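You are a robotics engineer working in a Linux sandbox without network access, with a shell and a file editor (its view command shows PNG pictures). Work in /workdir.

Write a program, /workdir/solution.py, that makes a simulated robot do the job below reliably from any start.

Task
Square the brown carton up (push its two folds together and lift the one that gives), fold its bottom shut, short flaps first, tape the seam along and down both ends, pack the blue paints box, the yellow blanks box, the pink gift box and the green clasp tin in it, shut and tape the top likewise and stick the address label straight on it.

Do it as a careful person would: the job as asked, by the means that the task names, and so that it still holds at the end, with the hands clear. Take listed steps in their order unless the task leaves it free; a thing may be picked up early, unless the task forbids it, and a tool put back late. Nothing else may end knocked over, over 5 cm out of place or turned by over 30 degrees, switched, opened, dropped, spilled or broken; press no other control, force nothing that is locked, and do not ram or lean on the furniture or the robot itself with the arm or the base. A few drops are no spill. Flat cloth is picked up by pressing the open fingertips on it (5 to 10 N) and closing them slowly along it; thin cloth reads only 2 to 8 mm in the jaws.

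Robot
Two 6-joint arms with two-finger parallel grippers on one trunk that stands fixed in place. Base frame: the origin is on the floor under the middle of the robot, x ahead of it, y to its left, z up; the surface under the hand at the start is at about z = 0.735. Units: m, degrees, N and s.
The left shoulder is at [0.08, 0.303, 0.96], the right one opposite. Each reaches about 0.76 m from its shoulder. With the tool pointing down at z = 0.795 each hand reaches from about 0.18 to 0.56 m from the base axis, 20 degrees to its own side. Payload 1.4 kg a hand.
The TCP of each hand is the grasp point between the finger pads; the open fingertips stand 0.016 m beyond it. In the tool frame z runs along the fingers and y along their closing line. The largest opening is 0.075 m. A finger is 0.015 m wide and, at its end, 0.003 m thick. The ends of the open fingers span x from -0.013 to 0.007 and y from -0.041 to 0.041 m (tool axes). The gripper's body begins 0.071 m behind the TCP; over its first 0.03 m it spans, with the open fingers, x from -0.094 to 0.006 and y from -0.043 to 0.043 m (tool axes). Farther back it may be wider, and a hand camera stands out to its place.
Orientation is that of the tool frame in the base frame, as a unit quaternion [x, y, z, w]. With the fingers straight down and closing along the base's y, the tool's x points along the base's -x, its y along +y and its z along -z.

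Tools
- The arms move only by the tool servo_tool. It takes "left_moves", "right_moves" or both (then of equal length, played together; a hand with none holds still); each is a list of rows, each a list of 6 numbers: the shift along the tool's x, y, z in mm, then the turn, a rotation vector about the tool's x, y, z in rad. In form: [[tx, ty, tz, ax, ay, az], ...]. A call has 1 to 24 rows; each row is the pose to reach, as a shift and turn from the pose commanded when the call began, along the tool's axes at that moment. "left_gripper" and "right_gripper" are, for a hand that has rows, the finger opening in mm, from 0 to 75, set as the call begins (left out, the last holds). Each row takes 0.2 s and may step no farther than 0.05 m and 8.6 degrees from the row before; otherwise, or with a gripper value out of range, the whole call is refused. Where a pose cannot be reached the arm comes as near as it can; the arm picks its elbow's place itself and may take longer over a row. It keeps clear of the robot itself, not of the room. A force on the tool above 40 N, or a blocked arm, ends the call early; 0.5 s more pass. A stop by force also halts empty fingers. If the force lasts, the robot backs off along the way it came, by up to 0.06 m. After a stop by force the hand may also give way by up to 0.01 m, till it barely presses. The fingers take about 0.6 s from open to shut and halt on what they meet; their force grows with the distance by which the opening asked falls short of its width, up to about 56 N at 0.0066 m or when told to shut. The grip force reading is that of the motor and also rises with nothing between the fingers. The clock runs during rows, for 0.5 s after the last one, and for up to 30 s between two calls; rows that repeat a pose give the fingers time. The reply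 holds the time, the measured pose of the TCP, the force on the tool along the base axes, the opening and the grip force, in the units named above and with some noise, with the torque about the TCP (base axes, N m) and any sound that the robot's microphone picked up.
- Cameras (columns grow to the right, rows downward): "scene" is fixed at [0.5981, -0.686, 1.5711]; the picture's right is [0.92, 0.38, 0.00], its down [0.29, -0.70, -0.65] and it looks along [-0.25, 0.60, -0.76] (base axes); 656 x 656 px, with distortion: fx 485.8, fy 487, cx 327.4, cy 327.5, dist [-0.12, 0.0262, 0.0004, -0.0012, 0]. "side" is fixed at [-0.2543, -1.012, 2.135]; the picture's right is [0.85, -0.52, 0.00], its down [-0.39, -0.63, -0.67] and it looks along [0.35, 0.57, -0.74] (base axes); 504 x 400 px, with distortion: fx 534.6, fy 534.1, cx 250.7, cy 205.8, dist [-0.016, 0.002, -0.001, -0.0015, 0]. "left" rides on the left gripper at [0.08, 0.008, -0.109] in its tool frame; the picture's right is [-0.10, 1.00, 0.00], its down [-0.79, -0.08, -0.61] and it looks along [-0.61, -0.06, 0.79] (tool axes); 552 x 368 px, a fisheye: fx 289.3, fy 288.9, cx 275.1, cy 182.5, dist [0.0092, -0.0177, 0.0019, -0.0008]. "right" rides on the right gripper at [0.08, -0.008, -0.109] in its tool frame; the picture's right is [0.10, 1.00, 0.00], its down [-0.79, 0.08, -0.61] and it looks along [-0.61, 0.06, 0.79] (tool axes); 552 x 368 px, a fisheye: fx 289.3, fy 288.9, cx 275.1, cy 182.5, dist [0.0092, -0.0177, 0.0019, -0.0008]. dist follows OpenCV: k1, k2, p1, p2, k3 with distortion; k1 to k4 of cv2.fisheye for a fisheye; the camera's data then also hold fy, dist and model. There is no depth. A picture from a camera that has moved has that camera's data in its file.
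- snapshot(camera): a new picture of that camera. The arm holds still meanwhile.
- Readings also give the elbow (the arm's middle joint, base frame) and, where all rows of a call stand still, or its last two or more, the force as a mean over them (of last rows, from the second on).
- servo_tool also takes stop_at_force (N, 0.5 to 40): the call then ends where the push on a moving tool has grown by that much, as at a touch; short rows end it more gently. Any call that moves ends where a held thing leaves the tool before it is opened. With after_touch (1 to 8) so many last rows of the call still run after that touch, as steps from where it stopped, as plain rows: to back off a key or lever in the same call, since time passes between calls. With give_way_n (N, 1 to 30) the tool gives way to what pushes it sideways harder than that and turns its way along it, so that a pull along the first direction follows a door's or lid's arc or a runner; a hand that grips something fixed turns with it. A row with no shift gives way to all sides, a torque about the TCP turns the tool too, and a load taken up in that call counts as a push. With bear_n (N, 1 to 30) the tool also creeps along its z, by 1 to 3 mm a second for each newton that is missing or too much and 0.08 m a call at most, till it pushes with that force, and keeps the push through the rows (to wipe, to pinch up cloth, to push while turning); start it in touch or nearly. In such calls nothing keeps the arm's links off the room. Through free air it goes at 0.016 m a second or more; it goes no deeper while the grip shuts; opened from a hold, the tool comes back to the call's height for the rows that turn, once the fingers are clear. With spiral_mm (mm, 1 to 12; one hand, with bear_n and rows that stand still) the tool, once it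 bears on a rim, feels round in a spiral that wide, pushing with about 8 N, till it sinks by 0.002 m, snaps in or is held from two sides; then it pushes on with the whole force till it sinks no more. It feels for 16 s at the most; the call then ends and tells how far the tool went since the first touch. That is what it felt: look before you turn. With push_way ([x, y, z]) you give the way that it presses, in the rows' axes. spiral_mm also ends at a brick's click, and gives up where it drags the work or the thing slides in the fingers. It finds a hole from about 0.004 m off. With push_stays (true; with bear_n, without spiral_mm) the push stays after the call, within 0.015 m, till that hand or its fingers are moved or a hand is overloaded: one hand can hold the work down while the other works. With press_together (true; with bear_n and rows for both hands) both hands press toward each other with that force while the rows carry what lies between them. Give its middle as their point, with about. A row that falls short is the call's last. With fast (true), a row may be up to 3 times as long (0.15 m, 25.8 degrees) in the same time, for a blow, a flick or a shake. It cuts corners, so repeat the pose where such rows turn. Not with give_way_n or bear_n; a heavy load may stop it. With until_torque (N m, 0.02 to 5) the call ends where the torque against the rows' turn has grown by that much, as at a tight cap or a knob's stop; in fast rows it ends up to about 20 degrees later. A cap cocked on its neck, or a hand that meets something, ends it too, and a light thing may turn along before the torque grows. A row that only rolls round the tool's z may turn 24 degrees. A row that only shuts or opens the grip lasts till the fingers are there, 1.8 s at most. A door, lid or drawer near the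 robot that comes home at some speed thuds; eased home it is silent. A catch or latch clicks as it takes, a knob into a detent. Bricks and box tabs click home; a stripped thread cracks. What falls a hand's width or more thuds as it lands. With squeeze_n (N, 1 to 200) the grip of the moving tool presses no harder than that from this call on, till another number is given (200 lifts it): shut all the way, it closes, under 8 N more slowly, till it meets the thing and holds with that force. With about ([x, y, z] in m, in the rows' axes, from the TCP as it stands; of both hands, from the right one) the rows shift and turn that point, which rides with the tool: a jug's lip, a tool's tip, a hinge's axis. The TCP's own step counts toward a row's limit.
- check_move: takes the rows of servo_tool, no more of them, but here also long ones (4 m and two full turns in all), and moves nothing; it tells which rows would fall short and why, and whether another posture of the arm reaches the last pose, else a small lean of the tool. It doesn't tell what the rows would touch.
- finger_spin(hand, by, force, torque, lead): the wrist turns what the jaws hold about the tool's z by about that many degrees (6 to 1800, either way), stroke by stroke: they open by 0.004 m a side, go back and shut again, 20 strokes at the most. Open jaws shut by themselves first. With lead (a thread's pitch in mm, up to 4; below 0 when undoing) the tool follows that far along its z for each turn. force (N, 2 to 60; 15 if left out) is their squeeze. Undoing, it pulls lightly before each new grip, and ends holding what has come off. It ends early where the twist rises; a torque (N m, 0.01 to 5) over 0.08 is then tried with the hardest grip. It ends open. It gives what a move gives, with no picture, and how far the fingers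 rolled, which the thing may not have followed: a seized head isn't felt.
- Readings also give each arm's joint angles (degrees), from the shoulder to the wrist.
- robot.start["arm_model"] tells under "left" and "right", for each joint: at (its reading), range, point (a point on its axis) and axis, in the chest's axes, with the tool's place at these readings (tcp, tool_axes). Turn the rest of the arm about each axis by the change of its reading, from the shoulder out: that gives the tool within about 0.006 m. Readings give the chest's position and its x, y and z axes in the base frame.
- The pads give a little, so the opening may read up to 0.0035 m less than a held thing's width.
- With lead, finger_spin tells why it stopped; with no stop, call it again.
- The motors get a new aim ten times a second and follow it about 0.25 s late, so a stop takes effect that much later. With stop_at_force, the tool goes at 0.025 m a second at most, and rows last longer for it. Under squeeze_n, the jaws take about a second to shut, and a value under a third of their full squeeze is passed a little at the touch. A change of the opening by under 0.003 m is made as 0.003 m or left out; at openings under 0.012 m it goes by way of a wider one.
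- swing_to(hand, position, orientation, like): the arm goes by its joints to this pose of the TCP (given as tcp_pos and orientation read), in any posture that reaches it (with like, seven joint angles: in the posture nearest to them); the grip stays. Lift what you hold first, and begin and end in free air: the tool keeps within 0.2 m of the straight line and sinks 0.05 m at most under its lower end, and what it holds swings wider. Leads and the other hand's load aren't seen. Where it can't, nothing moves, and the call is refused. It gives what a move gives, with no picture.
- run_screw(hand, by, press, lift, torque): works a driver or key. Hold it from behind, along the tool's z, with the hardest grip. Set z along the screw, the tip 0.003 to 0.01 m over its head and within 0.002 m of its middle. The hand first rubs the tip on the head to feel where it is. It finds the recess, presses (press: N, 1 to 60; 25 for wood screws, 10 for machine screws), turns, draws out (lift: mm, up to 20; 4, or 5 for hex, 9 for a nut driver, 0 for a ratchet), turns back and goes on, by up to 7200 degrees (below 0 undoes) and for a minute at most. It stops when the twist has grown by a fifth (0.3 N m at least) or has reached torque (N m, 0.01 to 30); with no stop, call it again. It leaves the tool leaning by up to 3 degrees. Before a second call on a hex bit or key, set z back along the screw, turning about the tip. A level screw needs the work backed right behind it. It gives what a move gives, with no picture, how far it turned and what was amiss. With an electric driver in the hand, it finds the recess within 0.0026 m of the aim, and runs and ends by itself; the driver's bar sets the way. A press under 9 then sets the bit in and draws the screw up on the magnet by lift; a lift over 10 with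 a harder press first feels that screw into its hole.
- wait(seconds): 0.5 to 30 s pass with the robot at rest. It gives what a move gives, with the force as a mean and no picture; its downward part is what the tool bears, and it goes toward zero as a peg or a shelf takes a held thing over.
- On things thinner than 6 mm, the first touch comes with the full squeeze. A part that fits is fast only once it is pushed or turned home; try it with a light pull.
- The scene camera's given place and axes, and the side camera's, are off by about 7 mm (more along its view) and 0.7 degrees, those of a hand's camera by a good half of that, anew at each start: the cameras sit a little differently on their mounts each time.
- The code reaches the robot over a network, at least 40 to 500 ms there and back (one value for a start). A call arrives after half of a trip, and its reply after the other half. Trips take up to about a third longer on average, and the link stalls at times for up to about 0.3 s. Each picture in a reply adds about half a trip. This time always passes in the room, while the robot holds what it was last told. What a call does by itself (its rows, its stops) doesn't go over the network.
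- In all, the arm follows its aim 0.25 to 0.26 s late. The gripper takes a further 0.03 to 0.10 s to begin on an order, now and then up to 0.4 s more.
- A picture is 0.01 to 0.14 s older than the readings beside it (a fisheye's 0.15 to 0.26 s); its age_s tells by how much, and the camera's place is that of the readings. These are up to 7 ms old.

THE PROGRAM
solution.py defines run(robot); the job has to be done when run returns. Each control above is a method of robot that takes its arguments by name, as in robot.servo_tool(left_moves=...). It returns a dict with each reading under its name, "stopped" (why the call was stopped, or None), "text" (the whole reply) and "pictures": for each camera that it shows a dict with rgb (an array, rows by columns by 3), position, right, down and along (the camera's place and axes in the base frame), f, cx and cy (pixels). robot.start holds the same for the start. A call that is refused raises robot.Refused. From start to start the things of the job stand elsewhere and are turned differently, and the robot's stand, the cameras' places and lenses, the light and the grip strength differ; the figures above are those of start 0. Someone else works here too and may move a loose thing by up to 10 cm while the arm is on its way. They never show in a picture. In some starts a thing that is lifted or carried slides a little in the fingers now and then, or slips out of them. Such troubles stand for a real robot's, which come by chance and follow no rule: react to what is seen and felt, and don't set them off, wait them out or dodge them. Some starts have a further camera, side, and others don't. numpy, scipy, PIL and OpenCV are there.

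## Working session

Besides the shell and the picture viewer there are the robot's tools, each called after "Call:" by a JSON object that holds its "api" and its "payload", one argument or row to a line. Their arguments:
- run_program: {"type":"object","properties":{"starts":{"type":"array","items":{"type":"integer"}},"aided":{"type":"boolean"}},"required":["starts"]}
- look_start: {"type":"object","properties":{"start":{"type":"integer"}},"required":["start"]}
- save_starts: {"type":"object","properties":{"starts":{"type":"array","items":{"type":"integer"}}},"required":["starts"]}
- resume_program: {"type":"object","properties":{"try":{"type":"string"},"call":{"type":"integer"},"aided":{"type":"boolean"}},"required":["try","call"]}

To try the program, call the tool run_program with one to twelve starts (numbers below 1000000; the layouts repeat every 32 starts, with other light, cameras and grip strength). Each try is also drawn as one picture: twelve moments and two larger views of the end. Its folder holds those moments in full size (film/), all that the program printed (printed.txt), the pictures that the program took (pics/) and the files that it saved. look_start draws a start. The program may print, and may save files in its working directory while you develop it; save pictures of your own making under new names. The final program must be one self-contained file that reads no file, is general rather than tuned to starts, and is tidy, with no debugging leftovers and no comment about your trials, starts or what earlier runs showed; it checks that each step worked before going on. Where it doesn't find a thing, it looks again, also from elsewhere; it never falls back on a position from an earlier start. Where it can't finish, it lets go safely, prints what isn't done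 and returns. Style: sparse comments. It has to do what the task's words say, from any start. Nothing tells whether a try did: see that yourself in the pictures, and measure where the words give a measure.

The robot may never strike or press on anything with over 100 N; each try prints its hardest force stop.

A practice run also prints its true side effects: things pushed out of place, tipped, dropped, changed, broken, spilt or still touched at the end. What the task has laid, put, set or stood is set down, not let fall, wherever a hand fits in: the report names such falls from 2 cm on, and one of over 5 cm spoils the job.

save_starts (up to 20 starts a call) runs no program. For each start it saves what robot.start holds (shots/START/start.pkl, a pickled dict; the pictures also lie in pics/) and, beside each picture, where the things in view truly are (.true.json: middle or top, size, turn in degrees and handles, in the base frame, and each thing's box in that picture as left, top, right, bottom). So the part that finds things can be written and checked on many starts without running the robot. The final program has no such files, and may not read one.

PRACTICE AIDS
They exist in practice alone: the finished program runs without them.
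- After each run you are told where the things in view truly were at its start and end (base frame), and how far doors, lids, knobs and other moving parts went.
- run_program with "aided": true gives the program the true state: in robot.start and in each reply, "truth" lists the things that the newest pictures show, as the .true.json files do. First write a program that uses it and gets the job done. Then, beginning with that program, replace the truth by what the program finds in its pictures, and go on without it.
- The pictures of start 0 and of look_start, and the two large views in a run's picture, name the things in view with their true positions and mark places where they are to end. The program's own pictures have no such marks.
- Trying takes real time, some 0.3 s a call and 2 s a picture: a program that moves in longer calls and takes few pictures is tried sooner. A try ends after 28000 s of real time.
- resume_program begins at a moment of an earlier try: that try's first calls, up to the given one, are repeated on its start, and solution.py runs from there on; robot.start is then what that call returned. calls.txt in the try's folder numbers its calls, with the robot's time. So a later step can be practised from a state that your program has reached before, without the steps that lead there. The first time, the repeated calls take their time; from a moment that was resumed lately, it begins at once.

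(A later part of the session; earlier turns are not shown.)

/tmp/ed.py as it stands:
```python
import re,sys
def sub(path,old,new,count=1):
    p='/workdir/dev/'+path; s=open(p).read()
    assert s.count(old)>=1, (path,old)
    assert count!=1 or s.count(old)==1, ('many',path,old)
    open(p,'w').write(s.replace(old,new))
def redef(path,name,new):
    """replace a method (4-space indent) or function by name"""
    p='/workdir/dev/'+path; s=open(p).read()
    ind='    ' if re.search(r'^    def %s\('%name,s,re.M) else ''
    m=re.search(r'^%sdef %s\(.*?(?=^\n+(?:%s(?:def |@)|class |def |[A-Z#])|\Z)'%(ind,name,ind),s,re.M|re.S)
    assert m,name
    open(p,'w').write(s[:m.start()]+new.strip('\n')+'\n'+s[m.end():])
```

```bash
cd /workdir && grep -n "boxes" dev/rig.py | head -20 && sed -n '/class Space/,/^class Rig/p' dev/rig.py | head -120
```

```text
61:def stacked(boxes):
62:    return [np.array(part) for part in zip(*boxes)]
65:def clearance(boxes, balls):
66:    return (box_gaps(balls[:, :3], *stacked(boxes)) - balls[:, 3]).min()
69:def filling(boxes):
70:    """Spheres that fill these boxes."""
72:    for T, half in boxes:
81:    """What the arms keep clear of: for each name, boxes as (frame, half sizes)."""
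83:    def boxes(self, without=()):
89:        frames, halves = stacked(self.boxes(without))
class Space(dict):
    """What the arms keep clear of: for each name, boxes as (frame, half sizes)."""

    def boxes(self, without=()):
        trunk = [(frame((0, 0, 0.75)), (0.12, 0.42, 0.21)), (frame((0, 0, 1.2)), (0.05, 0.06, 0.4))]
        trunk += [(frame((0.06, y, z)), half) for y in (-0.3, 0.3) for z, half in ((0.815, (0.115, 0.125, 0.045)), (1, (0.05, 0.05, 0.05)))]
        return trunk + [box for name, group in self.items() if name not in without for box in group]

    def ruler(self, without=(), table=TABLE):
        frames, halves = stacked(self.boxes(without))
        return lambda balls: (np.minimum(box_gaps(balls[:, :3], frames, halves), balls[:, 2] - table) - balls[:, 3]).min()


class Arm:
    """An arm's commanded pose and a model of where its hand truly is.

    error holds joint offsets, backlash, wrist droop, the base's misplacement and the camera's.
    """

    held, hold, span, weight, heavy, cargo, astray = None, None, 0.0, 0.0, NONE, np.zeros((0, 4)), False

    def __init__(self, name, side, reading):
        self.name, self.side = name, side
        self.error = ERROR_MEAN.copy()
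        self.contact = TIP
        self.note(reading)
        self.rebase()

    def rebase(self, astray=False):
        self.way, self.push, self.astray = np.zeros(6), NONE, astray
        self.sent, self.asked, self.aim = self.read, self.motor, self.link(self.motor, self.way)

    def note(self, r):
        self.read = frame(r[self.name + '_tcp_pos'], Rot.from_quat(r[self.name + '_orientation']).as_matrix())
        self.motor = joints_of(self.side, r[self.name + '_joint angles'])
        self.width, self.joints = r[self.name + '_grip_width'], r[self.name + '_joint angles']
        self.force = vec(*r[self.name + '_ft_force'])  #dbg

    def droop(self, q, e):
        _, P, A = forward(self.side, q)
        heavy = at(forward(self.side, q)[0], (-0.044, 0, -0.11))
        load = np.cross(heavy - P[3:5], (0, 0, -1))
        return np.r_[0, 0, 0, e[12:14] * np.tanh((load * A[3:5]).sum(1) / 0.02), 0]

    def stand(self, e):
        B = frame((0.06, 0.3 * self.side, 0.96))
        return B @ twist(np.r_[e[14:19], 0] * MM_DEG) @ inv(B)

    def link(self, motor, way, e=None):
        e = self.error if e is None else e
        return motor + e[:6] - e[6:12] * way + self.droop(motor, e)

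    def hand(self, motor, way, e=None):
        e = self.error if e is None else e
        return self.stand(e) @ forward(self.side, self.link(motor, way, e))[0]

    @property
    def pose(self):
        return self.hand(self.motor, self.way)

    @property
    def goal(self):
        return self.stand(self.error) @ forward(self.side, self.aim)[0]

    @property
    def touch(self):
        return at(self.pose, self.contact)

    @property
    def lag(self):
        return self.touch - at(self.goal, self.contact)

    def angles(self, T):
        """The link angles for a pose; where a joint's range ends, the others keep the point of contact in place."""
        T = inv(self.stand(self.error)) @ T
        q, low, high = inverse(self.side, T)[0], USED_LOW + self.error[:6], HIGH - 1.5 + self.error[:6]
        for _ in range(4 * np.any((q < low) | (q > high))):
            q = np.clip(q, low, high)
            free = [0, 1, 2 if q[2] > low[2] else 3]
            J, miss = self.lever(q)[:, free], at(T, self.contact) - at(forward(self.side, q)[0], self.contact)
            q[free] += np.degrees(np.linalg.solve(J.T @ J + 1e-3 * np.eye(3), J.T @ miss))
        return np.clip(q, low, high)

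    def room(self, T):
        q, room = inverse(self.side, inv(self.stand(self.error)) @ T)
        q = q - self.error[:6]
        return min(room + 3, (q - LOW).min() - 1.5, (HIGH - q).min() - 1.5, inverse(self.side, forward(self.side, q)[0])[1] + 3)

    def within(self, T, margin=3):
        """The pose, leaned and if need be turned about the fingertips as little as it takes to be in reach."""
        end = at(T, TIP)
        across = rz(heading(end - (0.06, 0.3 * self.side, 0))) @ vec(0, -1, 0)
        for lean, yaw in CONCESSIONS:
            S = tip(end, turn(across, lean) @ rz(yaw) @ T[:3, :3])
            if self.room(S) >= margin:
                return S
        return T

    def shape(self, width=None):
        """A function that gives the arm from its elbow on, with what it carries, as spheres for given link angles."""
        hand, stand = np.vstack([hand_balls(self.width if width is None else width), self.cargo]), self.stand(self.error)
        share = np.linspace(0, 1, 6)[:, None]

        def balls(q):
            T, P, A = forward(self.side, q)
            bend = P[2] - 0.06 * (rz(q[0]) @ ry(q[1] + q[2]))[:, 0]
            links = np.vstack([P[2], bend + (P[3] - bend) * share, (P[3] + P[4]) / 2, P[4] + 0.065 * A[4]])
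            return placed(stand, np.vstack([placed(T, hand), np.c_[links, np.full(9, 0.036)]]))
        return balls

    def balls(self, T=None, width=None):
        return self.shape(width)(self.aim if T is None else self.angles(T))

    def lever(self, q, point=None):
        return jacobian(self.side, q, at(forward(self.side, q)[0], self.contact if point is None else point))[:3]

    def burden(self, q):
        """By how many degrees friction holds each joint back, and by how many its load does."""
        T, P, A = forward(self.side, q)
        middles = [(P[1] + P[2]) / 2, (P[2] + P[3]) / 2, (P[3] + P[4]) / 2, at(T, (-0.044, 0, -0.1))]
```

```bash
cd /workdir && wc -l dev/*.py && cat tools/ed.py && cat /tmp/all.txt && ls runs | tail -8
```

```text
    28 dev/dbg.py
    85 dev/ex.py
   289 dev/eyes.py
   136 dev/geo.py
   275 dev/hands.py
    93 dev/harness.py
   188 dev/job.py
    50 dev/kin.py
    65 dev/plan.py
   415 dev/rig.py
    36 dev/rig0.py
   377 dev/seal.py
   236 dev/see.py
    70 dev/see0.py
   287 dev/setup.py
    90 dev/things.py
    46 dev/vt.py
   259 dev/work.py
  3025 total
import re,sys
def sub(path,old,new,count=1):
    p='/workdir/dev/'+path.replace('.py','')+'.py'; s=open(p).read()
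    assert s.count(old)>=1, (path,old)
    assert count!=1 or s.count(old)==1, ('many',path,old)
    open(p,'w').write(s.replace(old,new))
def redef(path,name,new):
    """replace a method (4-space indent) or function by name"""
    p='/workdir/dev/'+path.replace('.py','')+'.py'; s=open(p).read()
    ind='    ' if re.search(r'^    def %s\('%name,s,re.M) else ''
    m=re.search(r'^%sdef %s\(.*?(?=^\n+(?:%s(?:def |@)|class |def |[A-Z#])|\Z)'%(ind,name,ind),s,re.M|re.S)
    assert m,name
    open(p,'w').write(s[:m.start()]+new.strip('\n')+'\n'+s[m.end():])
g.space.pop("unknown",0)
for w,f in g.steps()[1:]: f()
104_start251
105_start251
106_start293
106_start294
106_start299
106_start303
106_start306
106_start314
```

```bash
cd /workdir && cat dev/rig.py | sed -n 1,80p; sed -n 195,415p dev/rig.py
```

```text
from kin import *
import contextlib
import itertools
import re
from scipy.spatial.distance import cdist
from harness import say  #dbg

TABLE = 0.735
DRAG, DRAG_PER_LOAD = vec(0.4, 0.34, 0.05, 0.8, 0.85, 0.8), vec(0.05, 0.15, 0.22, 0.33, 0.4, 0.3)
SAG, SAG_PER_LOAD = vec(0, 0.06, 0.1, -0.06, 0.09, 0), vec(0, -0.03, -0.06, 0.05, -0.46, 0)
STIFF = np.radians(vec(80, 80, 80, 10, 10, 10))
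MOST_GIVE = 0.092
ERROR_MEAN = np.r_[np.zeros(6), 0.25, 0.15, 0.1, 0.5, 0.5, 1.0, np.zeros(2), np.zeros(5), np.zeros(6)]
ERROR_SPREAD = np.r_[1.0, 1.5, 1.5, 3, 2, 4, 0.15, 0.12, 0.1, 0.35, 0.3, 0.6, 0.8, 0.5, 7, 6, 3, 0.5, 1.0, 4, 4, 4, 0.35, 0.35, 0.35]
MM_DEG = np.r_[[1e-3] * 3, [np.pi / 180] * 3]
# With the elbow nearly straight, the joints' friction reads as a great force.
USED_LOW = np.maximum(LOW + 1.5, (-180, -180, 34, -180, -180, -180))
FREE_LOW = np.maximum(LOW + 6, (-100, -50, 35, -90, -90, -120))
CONCESSIONS = [(lean, 0) for lean in sorted(range(63, -64, -3), key=abs)]
CONCESSIONS += sorted(itertools.product(range(-24, 25, 4), (-18, -12, -6, 6, 12, 18)), key=lambda pair: np.hypot(*pair))
TIP, UP, NONE = vec(-0.003, 0, 0.016), vec(0, 0, 1), vec(0, 0, 0)


def tip(p, R, point=TIP):
    """The tool pose that has this point of the hand at p."""
    return frame(vec(*p) - R @ vec(*point), R)


def up(T, height):
    return shifted(T, height * UP)


class Failure(Exception):
    pass


def hand_balls(width):
    """The hand as spheres (x, y, z, radius) in the tool frame."""
    balls = [(x, y * (width / 2 + 0.0015 + 0.0125 * t), 0.014 - 0.087 * t, 0.002 + 0.0125 * t)
             for t in (0, 0.15, 0.33, 0.55, 0.8) for y in (-1, 1)
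             for x in np.linspace(0.005 - 0.012 * t, -0.011 - 0.068 * t, 2 + int(3 * t))]
    balls += [(x, y, -0.088, 0.019) for x in (-0.077, -0.044, -0.011) for y in (-0.033, 0, 0.033)]
    balls += [(-0.044, 0, z, 0.038) for z in (-0.13, -0.165, -0.2)]
    return np.array(balls + [(0.085, 0, -0.115, 0.022), (0.045, 0, -0.125, 0.015), (0.015, 0, -0.13, 0.015)])


def placed(T, balls):
    return np.c_[at(T, balls[:, :3]), balls[:, 3]]


def arm_gap(a, b):
    """The gap between two arms' spheres, less what the robot keeps free by itself."""
    return (cdist(a[:, :3], b[:, :3]) - a[:, 3:] - b[:, 3]).min() - 0.02


def box_gaps(points, frames, halves):
    d = np.abs((points - frames[:, None, :3, 3]) @ frames[:, :3, :3]) - halves[:, None]
    return (np.linalg.norm(np.maximum(d, 0), axis=2) + np.minimum(d.max(2), 0)).min(0)


def stacked(boxes):
    return [np.array(part) for part in zip(*boxes)]


def clearance(boxes, balls):
    return (box_gaps(balls[:, :3], *stacked(boxes)) - balls[:, 3]).min()


def filling(boxes):
    """Spheres that fill these boxes."""
    balls = []
    for T, half in boxes:
        r = np.clip(min(half), 0.016, 0.03)
        spans = [np.linspace(-h, h, 1 + int(np.ceil(h / 0.8 / r))) for h in np.maximum(np.subtract(half, 0.75 * r), 0)]
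        points = at(T, np.stack(np.meshgrid(*spans), -1).reshape(-1, 3))
        balls.append(np.c_[points, np.full(len(points), r)])
    return np.vstack(balls)


class Space(dict):

    def burden(self, q):
        """By how many degrees friction holds each joint back, and by how many its load does."""
        T, P, A = forward(self.side, q)
        middles = [(P[1] + P[2]) / 2, (P[2] + P[3]) / 2, (P[3] + P[4]) / 2, at(T, (-0.044, 0, -0.1))]
        own = sum(np.cross(p - P, (0, 0, -w)) * (np.arange(6) <= last)[:, None]
                  for p, w, last in zip(middles, (12.8, 9.8, 3.9, 7.8), (1, 2, 3, 5)))
        own = (own * A).sum(1)
        carried = -self.lever(q, self.heavy)[2] * self.weight
        total = own + carried - self.push @ self.lever(q)
        return DRAG + DRAG_PER_LOAD * np.abs(total), SAG + SAG_PER_LOAD * own - carried / STIFF

    @property
    def pressing(self):
        """The force that the hand puts on what it touches, reckoned from how far the joints are held back."""
        drag, sag = self.burden(self.motor)
        torque = (self.asked - self.motor - sag - drag * self.way) * STIFF
        weight = 1 / (drag * STIFF + 0.15)
        return np.linalg.lstsq(self.lever(self.motor).T * weight[:, None], torque * weight, rcond=None)[0]

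    def order(self, q, push=None, extra=0):
        """The pose to command so that the links come to q against friction and backlash, and push with that force."""
        self.push = self.push if push is None else push
        self.way = np.clip(self.way + (q - self.aim) / 0.25, -1, 1)
        self.aim = q
        e = self.error
        drag, sag = self.burden(q)
        motor = q - e[:6] - self.droop(q - e[:6], e) + (e[6:12] + drag) * self.way + sag + extra
        give = self.lever(q).T @ self.push / STIFF
        motor += give * min(1, MOST_GIVE / (np.linalg.norm(self.lever(q, NONE) @ np.radians(give)) + 1e-9))
        self.asked = np.clip(motor, LOW - 1, HIGH + 1)
        return forward(self.side, self.asked)[0]

    def eased(self):
        """Rows to end with, in which friction holds a heavy load up, if the hand would else trail so far as to count as blocked."""
        drag, sag = self.burden(self.asked)
        poses = [forward(self.side, self.asked - drag * self.way - part)[0] for part in (-drag * self.way, np.clip(sag, -0.6 * drag, 0.6 * drag), sag)]
        return [poses[0], poses[0], poses[1]] if self.weight > 2 and apart(poses[0], poses[2])[1] > 6.5 else []


def strides(knots, pace, n=None):
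    """Joint angles at even steps along these knots, with a rest at each so that no corner is cut."""
    lengths = np.array([np.max(np.abs(b - a) / vec(0.7, 0.7, 0.8, 1, 1, 1.1)) for a, b in zip(knots, knots[1:])]) + 1e-6
    counts = np.ceil(lengths / pace).astype(int)
    while counts.sum() + len(counts) - 1 < (n or 0):
        counts[np.argmax(lengths / counts)] += 1
    return [a + (b - a) * k / m for a, b, m in zip(knots, knots[1:], counts) for k in range(m + 1)][1:]


class Rig:
    def __init__(self, robot):
        self.robot, self.space, self.heard = robot, Space(), ''
        self.L, self.R = Arm('left', 1, robot.start), Arm('right', -1, robot.start)
        self.arms = (self.L, self.R)

    def call(self, name, **args):
        r = getattr(self.robot, name)(**args)
        if 'left_tcp_pos' in r:
            for arm in self.arms:
                arm.note(r)
        return r

    def other(self, arm):
        return self.R if arm is self.L else self.L

    def send(self, orders, jaws=None, **options):
        """Play commanded poses, given for each arm in lists of equal length; jaws gives openings."""
        ends = {arm: arm.eased() for arm in orders}
        self.play({arm: poses + (ends[arm] or poses[-1:] * max(map(len, ends.values()))) for arm, poses in orders.items()}, jaws, **options)

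    def play(self, orders, jaws=None, patience=4, **options):
        rows = {arm: [arm.sent] for arm in orders}
        for poses in zip(*orders.values()):
            ends = [(rows[arm][-1], T) for arm, T in zip(orders, poses)]
            n = 1 + int(max(np.max(np.divide(apart(*pair), (0.047, 8.2))) for pair in ends))
            for arm, pair in zip(orders, ends):
                rows[arm] += [blend(*pair, (k + 1) / n) for k in range(n)]
        total = len(rows[arm]) - 1
        done = int(np.ceil(total / np.ceil(total / 24)))
        args = {arm.name + '_gripper': min(75.0, 1000.0 * width) for arm, width in (jaws or {}).items() if arm in rows}
        for arm in rows:
            steps = inv(arm.sent) @ np.array(rows[arm][1:done + 1])
            args[arm.name + '_moves'] = np.c_[steps[:, :3, 3] * 1000, rotvec(steps[:, :3, :3])].tolist()
        r = self.call('servo_tool', **args, **options)
        self.heard += ' '.join(re.findall('heard: (.*)', r['text']))
        # A hand that merely trails under its load counts as blocked when the call ends.
        trailing = any(arm.weight > 2 and f'row {done} ({arm.name} hand): the arm was blocked;' in (r['stopped'] or '')
                       and apart(rows[arm][done], arm.read)[1] < 15 for arm in rows)
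        if r['stopped'] and not trailing:
            say('STOP', r['stopped'])  #dbg
            for arm in self.arms:
                arm.rebase(astray=True)
            raise Failure(r['stopped'].split(';')[0].split(': ')[-1])
        short = re.search(r'(\w+) hand out of reach\D*(\d+).*?short by ([\d.]+) m and ([\d.]+) deg', r['text'])
        done, miss = (int(short[2]), vec(short[3], short[4])) if short else (done, 0)
        for arm, (*_, before, last) in ((arm, rows[arm][:done + 1]) for arm in rows):
            arm.sent = last
            if short and short[1] == arm.name:
                arm.sent, arm.astray = blend(last, before, min(1, np.mean(miss / np.add(apart(last, before), 1e-6)))), True
        for arm in self.arms if trailing else ():
            arm.sent, arm.astray = arm.read, True
        if np.any(miss > vec(0.03, 15)) or not patience:
            for arm in rows:
                arm.aim = arm.link(arm.motor, arm.way)
            raise Failure(f'the {short[1]} arm is in the way of the robot')
        if done < total:
            self.play({arm: rows[arm][done + 1:] for arm in rows}, patience=patience - bool(short), **options)

    def move(self, paths, step=0.03, swing=6.0, push=None, rows=1, **options):
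        """Take the hands through true poses along straight lines, in step with each other."""
        paths = {arm: np.reshape(path, (-1, 4, 4)) for arm, path in paths.items()}
        dense = {arm: [arm.goal] for arm in paths}
        for i in range(max(map(len, paths.values()))):
            ends = {arm: (dense[arm][-1], path[min(i, len(path) - 1)]) for arm, path in paths.items()}
            n = max(rows, 1 + int(max(np.max(np.divide(apart(*ends[arm]), (step, swing))) for arm in paths) - 1e-6))
            for arm in paths:
                dense[arm] += [blend(*ends[arm], (k + 1) / n) for k in range(n)]
        for arm in paths:
            if min(arm.room(T) for T in dense[arm][1:]) < -10:
                raise Failure(f'the {arm.name} hand cannot reach there')
        orders = {}
        for arm in paths:
            forces = np.linspace(arm.push, (push or {}).get(arm, arm.push), len(dense[arm]))
            orders[arm] = [arm.order(arm.angles(T), F) for T, F in zip(dense[arm][1:], forces[1:])]
        self.send(orders, **options)

    def route(self, arm, end, balls, other):
        """Link angles from where the arm is to end that keep clear of things and of the other arm's spheres."""
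        ruler, chance = self.space.ruler(), np.random.default_rng(0)
        ends = [balls(arm.aim), balls(end)]
        gaps = [min(ruler(b), arm_gap(b, other)) for b in ends]

        def clear(q):
            b = balls(q)
            away = [np.linalg.norm(b[0, :3] - e[0, :3]) for e in ends]
            need = min(0.028, *(g + 0.15 * d - 0.002 for g, d in zip(gaps, away)))
            return ruler(b) > need and arm_gap(b, other) > need

        def free(a, b):
            return clear(b) and all(map(clear, chance.permutation(strides([a, b], 2.5))))

        def nearest(tree, q):
            return min(tree, key=lambda branch: np.abs(branch[-1] - q).sum())

        trees, knots = ([[arm.aim]], [[end]]), [arm.aim, end] if free(arm.aim, end) else None
        for k in range(2500):
            if knots:
                break
            spread = min(15 + k / 10, 45) * vec(0.7, 0.8, 1, 1, 0.8, 0.8)
            q = arm.aim + (end - arm.aim) * chance.uniform(-0.1, 1.1) + spread * (chance.normal(size=6) - (0, 0.6, 0.4, 0, 0, 0))
            q = np.clip(q, FREE_LOW, HIGH - 6)
            branch = nearest(trees[k % 2], q)
            q = branch[-1] + (q - branch[-1]) * min(1, chance.uniform(5, 30) / np.abs(q - branch[-1]).max())
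            if free(branch[-1], q):
                trees[k % 2].append(branch + [q])
                across = nearest(trees[1 - k % 2], q)
                if free(q, across[-1]):
                    knots = (branch + [q] + across[::-1])[::1 - 2 * (k % 2)]
        for _ in range(40 if knots and len(knots) > 2 else 0):
            i, j = np.sort(chance.choice(len(knots) - 1, 2, replace=False))
            a, b = (knots[n] + (knots[n + 1] - knots[n]) * np.clip(chance.uniform(-0.5, 1.5), 0, 1) for n in (i, j))
            if free(a, b):
                knots = knots[:i + 1] + [a, b] + knots[j + 1:]
                knots = [q for q, last in zip(knots, [None] + knots) if last is None or np.abs(q - last).max() > 1e-6]
            if len(knots) == 2:
                break
        return knots

    def align(self, arm):
        """After a stop, make the pose that the robot holds as commanded known again."""
        arm.astray = False
        with contextlib.suppress(self.robot.Refused):
            self.call('swing_to', hand=arm.name, position=arm.sent[:3, 3].tolist(), like=list(arm.joints),
                      orientation=Rot.from_matrix(arm.sent[:3, :3]).as_quat().tolist())

    def travel(self, goals, jaws=None, pace=7.0):
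        """Take the hands to true poses by their joints, round what is in the way."""
        for arm in goals:
            arm.push = NONE
            if arm.astray:
                self.align(arm)
        ends = {arm: arm.angles(goals[arm]) if arm in goals else arm.aim for arm in self.arms}
        shapes = {arm: arm.shape(max(arm.width, (jaws or {}).get(arm, 0))) for arm in self.arms}
        if min(arm.room(T) for arm, T in goals.items()) < -10:
            raise Failure('a place is out of reach')
        for first, second in sorted((self.arms, self.arms[::-1]), key=lambda pair: -arm_gap(shapes[pair[0]](ends[pair[0]]), pair[1].balls())):
            knots = {arm: self.route(arm, ends[arm], shapes[arm], shapes[other](q))
                     for arm, other, q in ((first, second, second.aim), (second, first, ends[first])) if arm in goals}
            if all(knots.values()):
                break
        else:
            raise Failure('there is no free way for the hands')
        n = max(len(strides(k, pace)) for k in knots.values())
        ways = {arm: strides(k, pace, n) for arm, k in knots.items()}
        if len(ways) == 1 or all(arm_gap(*map(lambda arm, q: shapes[arm](q), ways, qs)) > 0.028 for qs in zip(*ways.values())):
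            self.send({arm: [arm.order(q) for q in way] for arm, way in ways.items()}, jaws)
        else:
            for arm, k in knots.items():
                self.send({arm: [arm.order(q) for q in strides(k, pace)]}, jaws)

    def settle(self, *arms, tolerance=0.003):
        """Let free hands come to rest, and nudge them once if they stand off their goals."""
        self.send({arm: [arm.sent] for arm in arms})
        orders = {}
        for arm in arms:
            if apart(arm.pose, arm.goal)[0] > tolerance:
                miss = np.clip(arm.aim - arm.link(arm.motor, arm.way), -1.5, 1.5)
                miss *= np.abs(miss) > vec(0.2, 0.2, 0.25, 0.4, 0.5, 1)
                extra = np.where(miss * arm.way > 0, miss, 0)
                arm.way = np.where(miss == 0, arm.way, np.sign(miss))
                orders[arm] = [arm.order(arm.aim, extra=extra)] * 2
        if orders:
            self.send(orders)

    def grip(self, arm, width, squeeze=200, rows=2):
        self.send({arm: [arm.sent] * rows}, {arm: width}, squeeze_n=squeeze)
        return arm.width

    def bear(self, push, rows=2):
        """Change the forces with which the hands push where they are."""
        self.move({arm: arm.goal for arm in push}, push=push, rows=rows)
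```

```bash
cd /workdir && cat dev/hands.py
```

```text
from eyes import *

GRIP_WIDTH = {'gun': 0.022, **{tint: size[1] for tint, size in GOODS.items()}}
HEIGHT = {'gun': 0.043, **{tint: size[2] for tint, size in GOODS.items()}}
BY_HANDLE = [tip((-0.114, -0.0274, 0.007 + lean / 9000), down(0, lean)) for lean in (0, 15, 28)]
FOR_TAPING = frame((-0.089, -0.0274, 0.023), down(180))
ROLLER = vec(0.105, -0.0594, 0.029)
PACKING_LEANS, ANY_LEANS = {'blue': 30, 'yellow': 30, 'pink': 30, 'green': 10}, (10, 0, 20, 30, -12, 38, -25)


def holds(name, leans):
    """Tool poses in the frame of a thing."""
    if name == 'gun':
        return BY_HANDLE + [tip((-0.092, -0.0274, 0.009), down(180, lean)) for lean in (0, -20, 20)]
    turns = range(0, 360, 20 if name == 'green' else 180)
    return [tip((0, 0, 0.009 + abs(lean) / 7000), down(yaw, lean)) for lean in leans for yaw in turns]


def alike(a, b):
    return np.hypot(*(a - b)[:2]) < 0.02 and abs(wrap(a[2] - b[2])) < 8


class Hands(Eyes):
    """Picking things up and putting them down."""

    refused = ()

    def attempt(self, step, *args, tries=3, arms=None):
        for left in reversed(range(tries)):
            try:
                return step(*args)
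            except (Failure, ValueError, self.robot.Refused) as trouble:
                say('!!', step.__name__, args[:1], trouble); say(traceback.format_exc()[-500:])  #dbg
                self.withdraw(arms or self.arms)
                if not left:
                    raise Failure(str(trouble))

    def withdraw(self, arms):
        """Stop pushing, let go of what is only pinched and draw the hands back a little."""
        for arm in arms:
            if arm.held and arm.width < arm.span - 0.012:
                self.unload(arm)
            arm.contact = arm.contact if arm.held else TIP
            try:
                self.move({arm: arm.goal}, push={arm: NONE}, rows=3, jaws=None if arm.held else {arm: max(arm.width + 0.012, 0.03)})
                if self.space.ruler()(arm.balls()) < 0.03:
                    self.move({arm: arm.within(up(arm.goal if arm.held else arm.goal @ frame((0, 0, -0.04)), 0.03))}, step=0.015)
            except (Failure, self.robot.Refused):
                pass

    def load(self, arm, name, hold):
        arm.held, arm.hold, arm.span = name, hold, arm.width
        arm.cargo = placed(inv(hold), filling([(frame(middle), half) for middle, half in BULK[name]]))
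        arm.weight, heavy, contact = (4.6, (-0.017, -0.014, 0.029), ROLLER) if name == 'gun' else (0.8, (0, 0, 0.017), NONE)
        arm.heavy, arm.contact = at(inv(hold), heavy), at(inv(hold), contact)

    def unload(self, arm):
        arm.held, arm.weight, arm.cargo, arm.contact = None, 0.0, Arm.cargo, TIP

    def graspable(self, arm, name):
        """A test of whether the hand can come down to a tool pose on this thing."""
        roomy = self.roomy(arm, GRIP_WIDTH[name] + 0.022, (name, 'flat'))
        return lambda T: (roomy(T, 3, 0.004) and roomy(arm.within(up(T, 0.08)), 1, 0.015) and arm.room(up(T, 0.035)) > -1
                          and all(np.any(apart(T, S) > vec(0.025, 12)) for S in self.refused))

    def find_again(self, name):
        """Look for a thing that has slipped from the fingers, and lay it flat if it has tumbled."""
        for _ in range(4):
            if name in self.space or self.packer(name).held == name:
                return
            self.stand_aside(TABLE_TOP, [arm for arm in self.arms if not arm.held and not arm.push.any()])
            lie = self.search(name, lies=LIES[name])
            if lie is not FLAT:
                del self.space[name]
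                self.lay_flat(name, lie)
        raise Failure(f'the {WORDS[name]} does not lie flat')

    def righting(self, name, lie):
        """A grasp and hold for a thing that has tumbled, and a spot and pose that turn it as far back as the table lets the hand go."""
        arm, G, (middle, half) = self.packer(name), planar(self.seen[name]) @ lie, BULK[name][0]
        roomy, rest, p = self.roomy(arm, 0.06), bulk_of(name, self.seen[name], lie)[1:], at(G, middle)
        p[2] = max(TABLE + 0.025, p[2] + (np.abs(G[2, :3]) @ half - (0.016 if name == 'green' else 0.004)) * (name in GOODS))

        def usable(T, room, gap):
            return roomy(T, room, gap) and roomy(T @ frame((0, 0, -0.06)), 0, gap) and arm.room(arm.within(up(T, 0.07))) > 0

        # A thing that is taken a little askew turns square to the jaws as they shut.
        grasps = [(T @ frame(R=rx(askew)), inv(G) @ T) for askew in (0, 15, -15, 30, -30) for lean in (*ANY_LEANS, 50) for way in (90, -90)
                  for axis in range(3) if half[axis] < 0.028 and abs(G[2, axis]) < 0.2 for T in [frame(p, down(heading(G[:3, axis]) + way, lean))]]
        grasps = [(T, hold) for T, hold in grasps if usable(T, 1, 0.002) and (not rest or clearance(rest, placed(T, hand_balls(0.03))) > 0)]
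        test, fingers = self.graspable(arm, name), hand_balls(0.045 if name == 'gun' else 0.055)
        spots = [spot for spot in self.free_spots(name, np.arange(0, 360, 30), self.turning)[:500]
                 if any(test(planar(spot) @ hold) for hold in holds(name, (10, 30)))]
        for tilt, (T, hold) in itertools.product((0, 20, 32, 43, 90), grasps[:10]):
            for axis, over in itertools.product(((1, 0, 0), (-1, 0, 0), (0, 1, 0), (0, -1, 0)), (0, 180)[:1 + (name in GOODS)]):
                S = frame((*middle[:2], 0)) @ resting(name, turn(axis, tilt) @ rx(over)) @ hold
                for spot in spots if (placed(S, fingers) @ (0, 0, 1, -1)).min() > 0.004 else ():
                    if usable(planar(spot) @ S, 6, 0.01):
                        say('lay flat', name, tilt, arm.angles(T), spot, arm.angles(planar(spot) @ S))  #dbg
                        return T, hold, spot, planar(spot) @ S
        raise Failure(f'the {WORDS[name]} cannot be taken as it lies')

    def lay_flat(self, name, lie):
        arm, (T, hold, self.spot, S) = self.packer(name), self.righting(name, lie)
        self.space[name] = bulk_of(name, self.seen[name], lie)
        try:
            self.travel({arm: T @ frame((0, 0, -0.06))}, {arm: 0.06 if name == 'gun' else 0.072})
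        finally:
            del self.space[name]
        self.settle(arm)
        self.move({arm: T}, step=0.012)
        if self.grip(arm, 0, 200 if name == 'gun' else 30, rows=5) < 0.015:
            raise Failure(f'the {WORDS[name]} is not held well')
        self.load(arm, name, hold)
        self.move({arm: arm.within(up(T, 0.07))}, step=0.02)
        self.lower_to(arm, S)
        self.grip(arm, arm.width + 0.018, rows=4)
        self.move({arm: arm.goal @ frame((0, 0, -0.06))}, step=0.012)
        self.seen[name] = self.spot

    def take(self, arm, name, hold):
        self.find_again(name)
        x, width = self.seen[name], GRIP_WIDTH[name]
        above = {arm: arm.within(up(planar(x) @ hold, 0.08))}
        self.travel(above, {arm: width + 0.024})
        self.settle(arm)
        found = self.note_down(name, self.refit(name, [self.look(arm.name)], x, 0.025), 0.5, 0.3)
        if not found:
            self.stand_aside(vec(*x[:2], TABLE)[None], [arm])
            self.search(name)
        T = planar(self.seen[name]) @ hold
        if not (found or alike(self.seen[name], x)) or not self.roomy(arm, width + 0.02, (name, 'flat'))(T, -1, -0.004):
            raise Failure(f'the {WORDS[name]} is not where it was')
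        if not found:
            self.travel(above)
        self.move({arm: arm.within(up(T, 0.052), 0)}, step=0.015)
        self.settle(arm)
        self.move({arm: arm.within(up(T, HEIGHT[name] - 0.022), -1)}, step=0.012)
        if arm.lag[2] > 0.009:
            self.refused += (T,) * arm.astray
            raise Failure(f'the hand does not get down round the {WORDS[name]}')
        self.move({arm: T}, step=0.012)
        self.grip(arm, 0, 200 if name == 'gun' else 30, rows=4)
        say(self.robot.n, 'took', name, arm.width, arm.lag)  #dbg
        if not -0.009 < arm.width - width < 0.003:
            raise Failure(f'the {WORDS[name]} is not held well')
        self.load(arm, name, inv(planar(self.seen[name])) @ arm.pose)
        self.home.setdefault(name, self.seen[name])
        del self.space[name]
        self.move({arm: [up(T, 0.02), arm.within(up(T, 0.075))]}, step=0.02)

    def lower_to(self, arm, T):
        """Bring what a hand holds down until the table bears it."""
        self.travel({arm: arm.within(up(T, 0.07))})
        self.move({arm: up(T, 0.02)}, step=0.02)
        self.settle(arm)
        for height in (0.008, 0.002, -0.004, -0.009, -0.014):
            self.move({arm: up(T, height)})
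            if arm.pose[2, 3] - arm.goal[2, 3] > 0.004:
                break
        self.unload(arm)
        self.move({arm: up(arm.goal, arm.pose[2, 3] - arm.goal[2, 3])})

    def put(self, arm, x):
        name, T = arm.held, planar(x) @ arm.hold
        self.lower_to(arm, T)
        self.grip(arm, GRIP_WIDTH[name] + 0.024, rows=3)
        self.seen[name], self.space[name] = vec(*x), bulk_of(name, x)
        self.move({arm: [arm.within(up(T, 0.035), 0), arm.within(up(T, 0.08))]})
        self.note_down(name, self.refit(name, [self.look(arm.name)], x, 0.025), 0.5, 0.3)

    def on_table(self, name, x):
        """Whether all of a thing would be on the table there."""
        P = filling(bulk_of(name, x))
        return P[:, 0].min() > self.near + 0.03 and P[:, 1].min() > self.right + 0.03

    def packer(self, name):
        return self.R if name in ('green', 'gun') else self.L

    def onward_hold(self, name, x, test=None):
        """The hold by which one of the goods goes from there into the carton, or the tape gun to where it is bound."""
        arm = self.packer(name)
        if name == 'gun':
            roomy = self.roomy(arm, 0.042, (name, 'flat'))
            usable = [hold for hold in [self.by_handle, *holds(name, ())] if roomy(planar(x) @ hold, 0, -0.002)]
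            usable = [hold for hold in usable if roomy(planar(self.bound) @ hold, 0, -0.002)] + [hold for hold in usable if hold is self.by_handle]
            return usable[0] if usable else None
        test = test or self.graspable(arm, name)
        for off in (0, -5, 5):
            usable = [hold for hold in holds(name, [PACKING_LEANS[name] + off]) if test(planar(x) @ hold)]
            if usable:
                return max(usable, key=lambda hold: arm.room(planar(x) @ hold))
        return None

    def free_spots(self, name, turns, reserved):
        """Places for a thing with these turns from the way that its arm faces, the nearest and roomiest first."""
        arm, x, others, spots = self.packer(name), self.seen[name], self.space.boxes((name,)), []
        period = 360 if max(turns) > 90 else 180
        for p in grid(np.arange(self.near + 0.05, 0.66, 0.03), arm.side * np.arange(0.1, 0.66, 0.03)).reshape(-1, 3):
            facing = heading(p - (0.06, 0.3 * arm.side, 0))
            for yaw in x[2] + wrap(facing + turns - x[2], period) if name != 'green' or period > 180 else x[2:]:
                spot = vec(p[0], p[1], yaw)
                gap = min(clearance(others, filling(bulk_of(name, spot))), clearance(bulk_of(name, spot), reserved) + 0.015)
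                if gap > 0.022 and self.on_table(name, spot):
                    away = np.hypot(*(spot - x)[:2]) + abs(wrap(yaw - facing, 180)) / 600 if period < 360 else np.hypot(*(p[:2] - (0.42, 0.35 * arm.side)))
                    spots.append((away - 4 * min(gap, 0.05), spot))
        return [spot for _, spot in sorted(spots, key=lambda s: s[0])]

    def staging(self, name, reserved):
        """A hold and a place to which a thing can be moved so that it is out of the way and easy to take onward."""
        test, best = self.graspable(self.packer(name), name), (None, None)
        usable = [hold for hold in holds(name, ANY_LEANS) if test(planar(self.seen[name]) @ hold)]
        turns, count = (np.arange(0, 360, 30), 400) if name == 'gun' else (vec(0, 30, -30, 60, -60), 60)
        for spot in self.free_spots(name, turns, reserved)[:count] if usable else ():
            hold = next((hold for hold in usable if test(planar(spot) @ hold)), None)
            if hold is not None and self.onward_hold(name, spot, test) is not None:
                return hold, spot
            if hold is not None and best[0] is None:
                best = hold, spot
        return best

    def slides(self, name):
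        """Poses of a fingertip on one of the goods, with shifts that bring it nearer or into the open; the best first."""
        arm, x = self.packer(name), self.seen[name]
        roomy, test, others = self.roomy(arm, 0, (name,)), self.graspable(arm, name), self.space.boxes((name,))
        inward, options = unit(vec(0.06 - x[0], 0.3 * arm.side - x[1], 0)), []
        for aside, far in itertools.product((0, 25, -25, 55, -55, 90, -90), (0.05, 0.09)):
            shift = rz(aside) @ inward * far
            gap = min(clearance(others, filling(bulk_of(name, x + s * shift))) for s in (0.5, 1))
            gain = min(gap, 0.015) * 3000 + 30 * any(test(planar(x + shift) @ hold) for hold in holds(name, ANY_LEANS))
            for lean, roll, past in itertools.product((20, 35, 45, 55, 65), (0, 90, -90), (0.01, 0, -0.01)):
                T = tip(vec(x[0], x[1], TABLE + GOODS[name][2]) - past * unit(shift), down(heading(-inward), lean, roll))
                if self.on_table(name, x + shift) and all(roomy(shifted(T, d), 0, 0.004) for d in (NONE, shift)):
                    options.append((gain + min(arm.room(T), 6) * 3 - lean / (2 if roll else 1.5) + 100 * shift @ inward + 800 * past, T, shift))
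        return [option[1:] for option in sorted(options, key=lambda option: -option[0])]

    def slide(self, name):
        """Slide one of the goods that cannot be grasped where it stands under a fingertip, in another posture if it does not follow."""
        arm, tried = self.packer(name), []
        for _ in range(4):
            x = self.seen[name]
            T, shift = next(((T, shift) for T, shift in self.slides(name) if all(apart(T, S)[1] > 5 for S in tried)), (None, None))
            if T is None:
                break
            tried.append(T)
            say('slide', name, shift, arm.angles(T))  #dbg
            self.travel({arm: arm.within(up(T @ frame((0, 0, -0.04)), 0.035), 1)}, {arm: 0})
            self.settle(arm)
            self.note_down(name, self.refit(name, [self.look(arm.name)], x, 0.025), 0.5, 0.3)
            x, T = self.seen[name], shifted(T, (self.seen[name] - x) * (1, 1, 0))
            self.move({arm: [arm.within(up(T, 0.03), -1), arm.within(up(T, 0.005), -1)]}, step=0.012)
            self.bear({arm: -8 * UP})
            self.tell('on it', arm)  #dbg
            self.move({arm: shifted(T, shift)}, step=0.012, push={arm: 2 * unit(shift) - 8 * UP})
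            self.tell('slid', arm)  #dbg
            self.bear({arm: NONE})
            self.move({arm: arm.within(up(arm.goal, 0.05))})
            self.seen[name], self.space[name] = x + shift, bulk_of(name, x + shift)
            self.stand_aside(vec(*x[:2], TABLE)[None], [arm])
            self.search(name)
            if (self.seen[name] - x)[:2] @ unit(shift)[:2] > 0.02:
                return
        raise Failure(f'the {WORDS[name]} is out of reach')

    def restage(self, name, reserved):
        arm = self.packer(name)
        self.find_again(name)
        hold, spot = (arm.hold, self.spot) if arm.held else self.staging(name, reserved)
        if hold is None:
            return False
        self.spot = spot
        if not arm.held:
            self.take(arm, name, hold)
        self.put(arm, spot)
        return True
```

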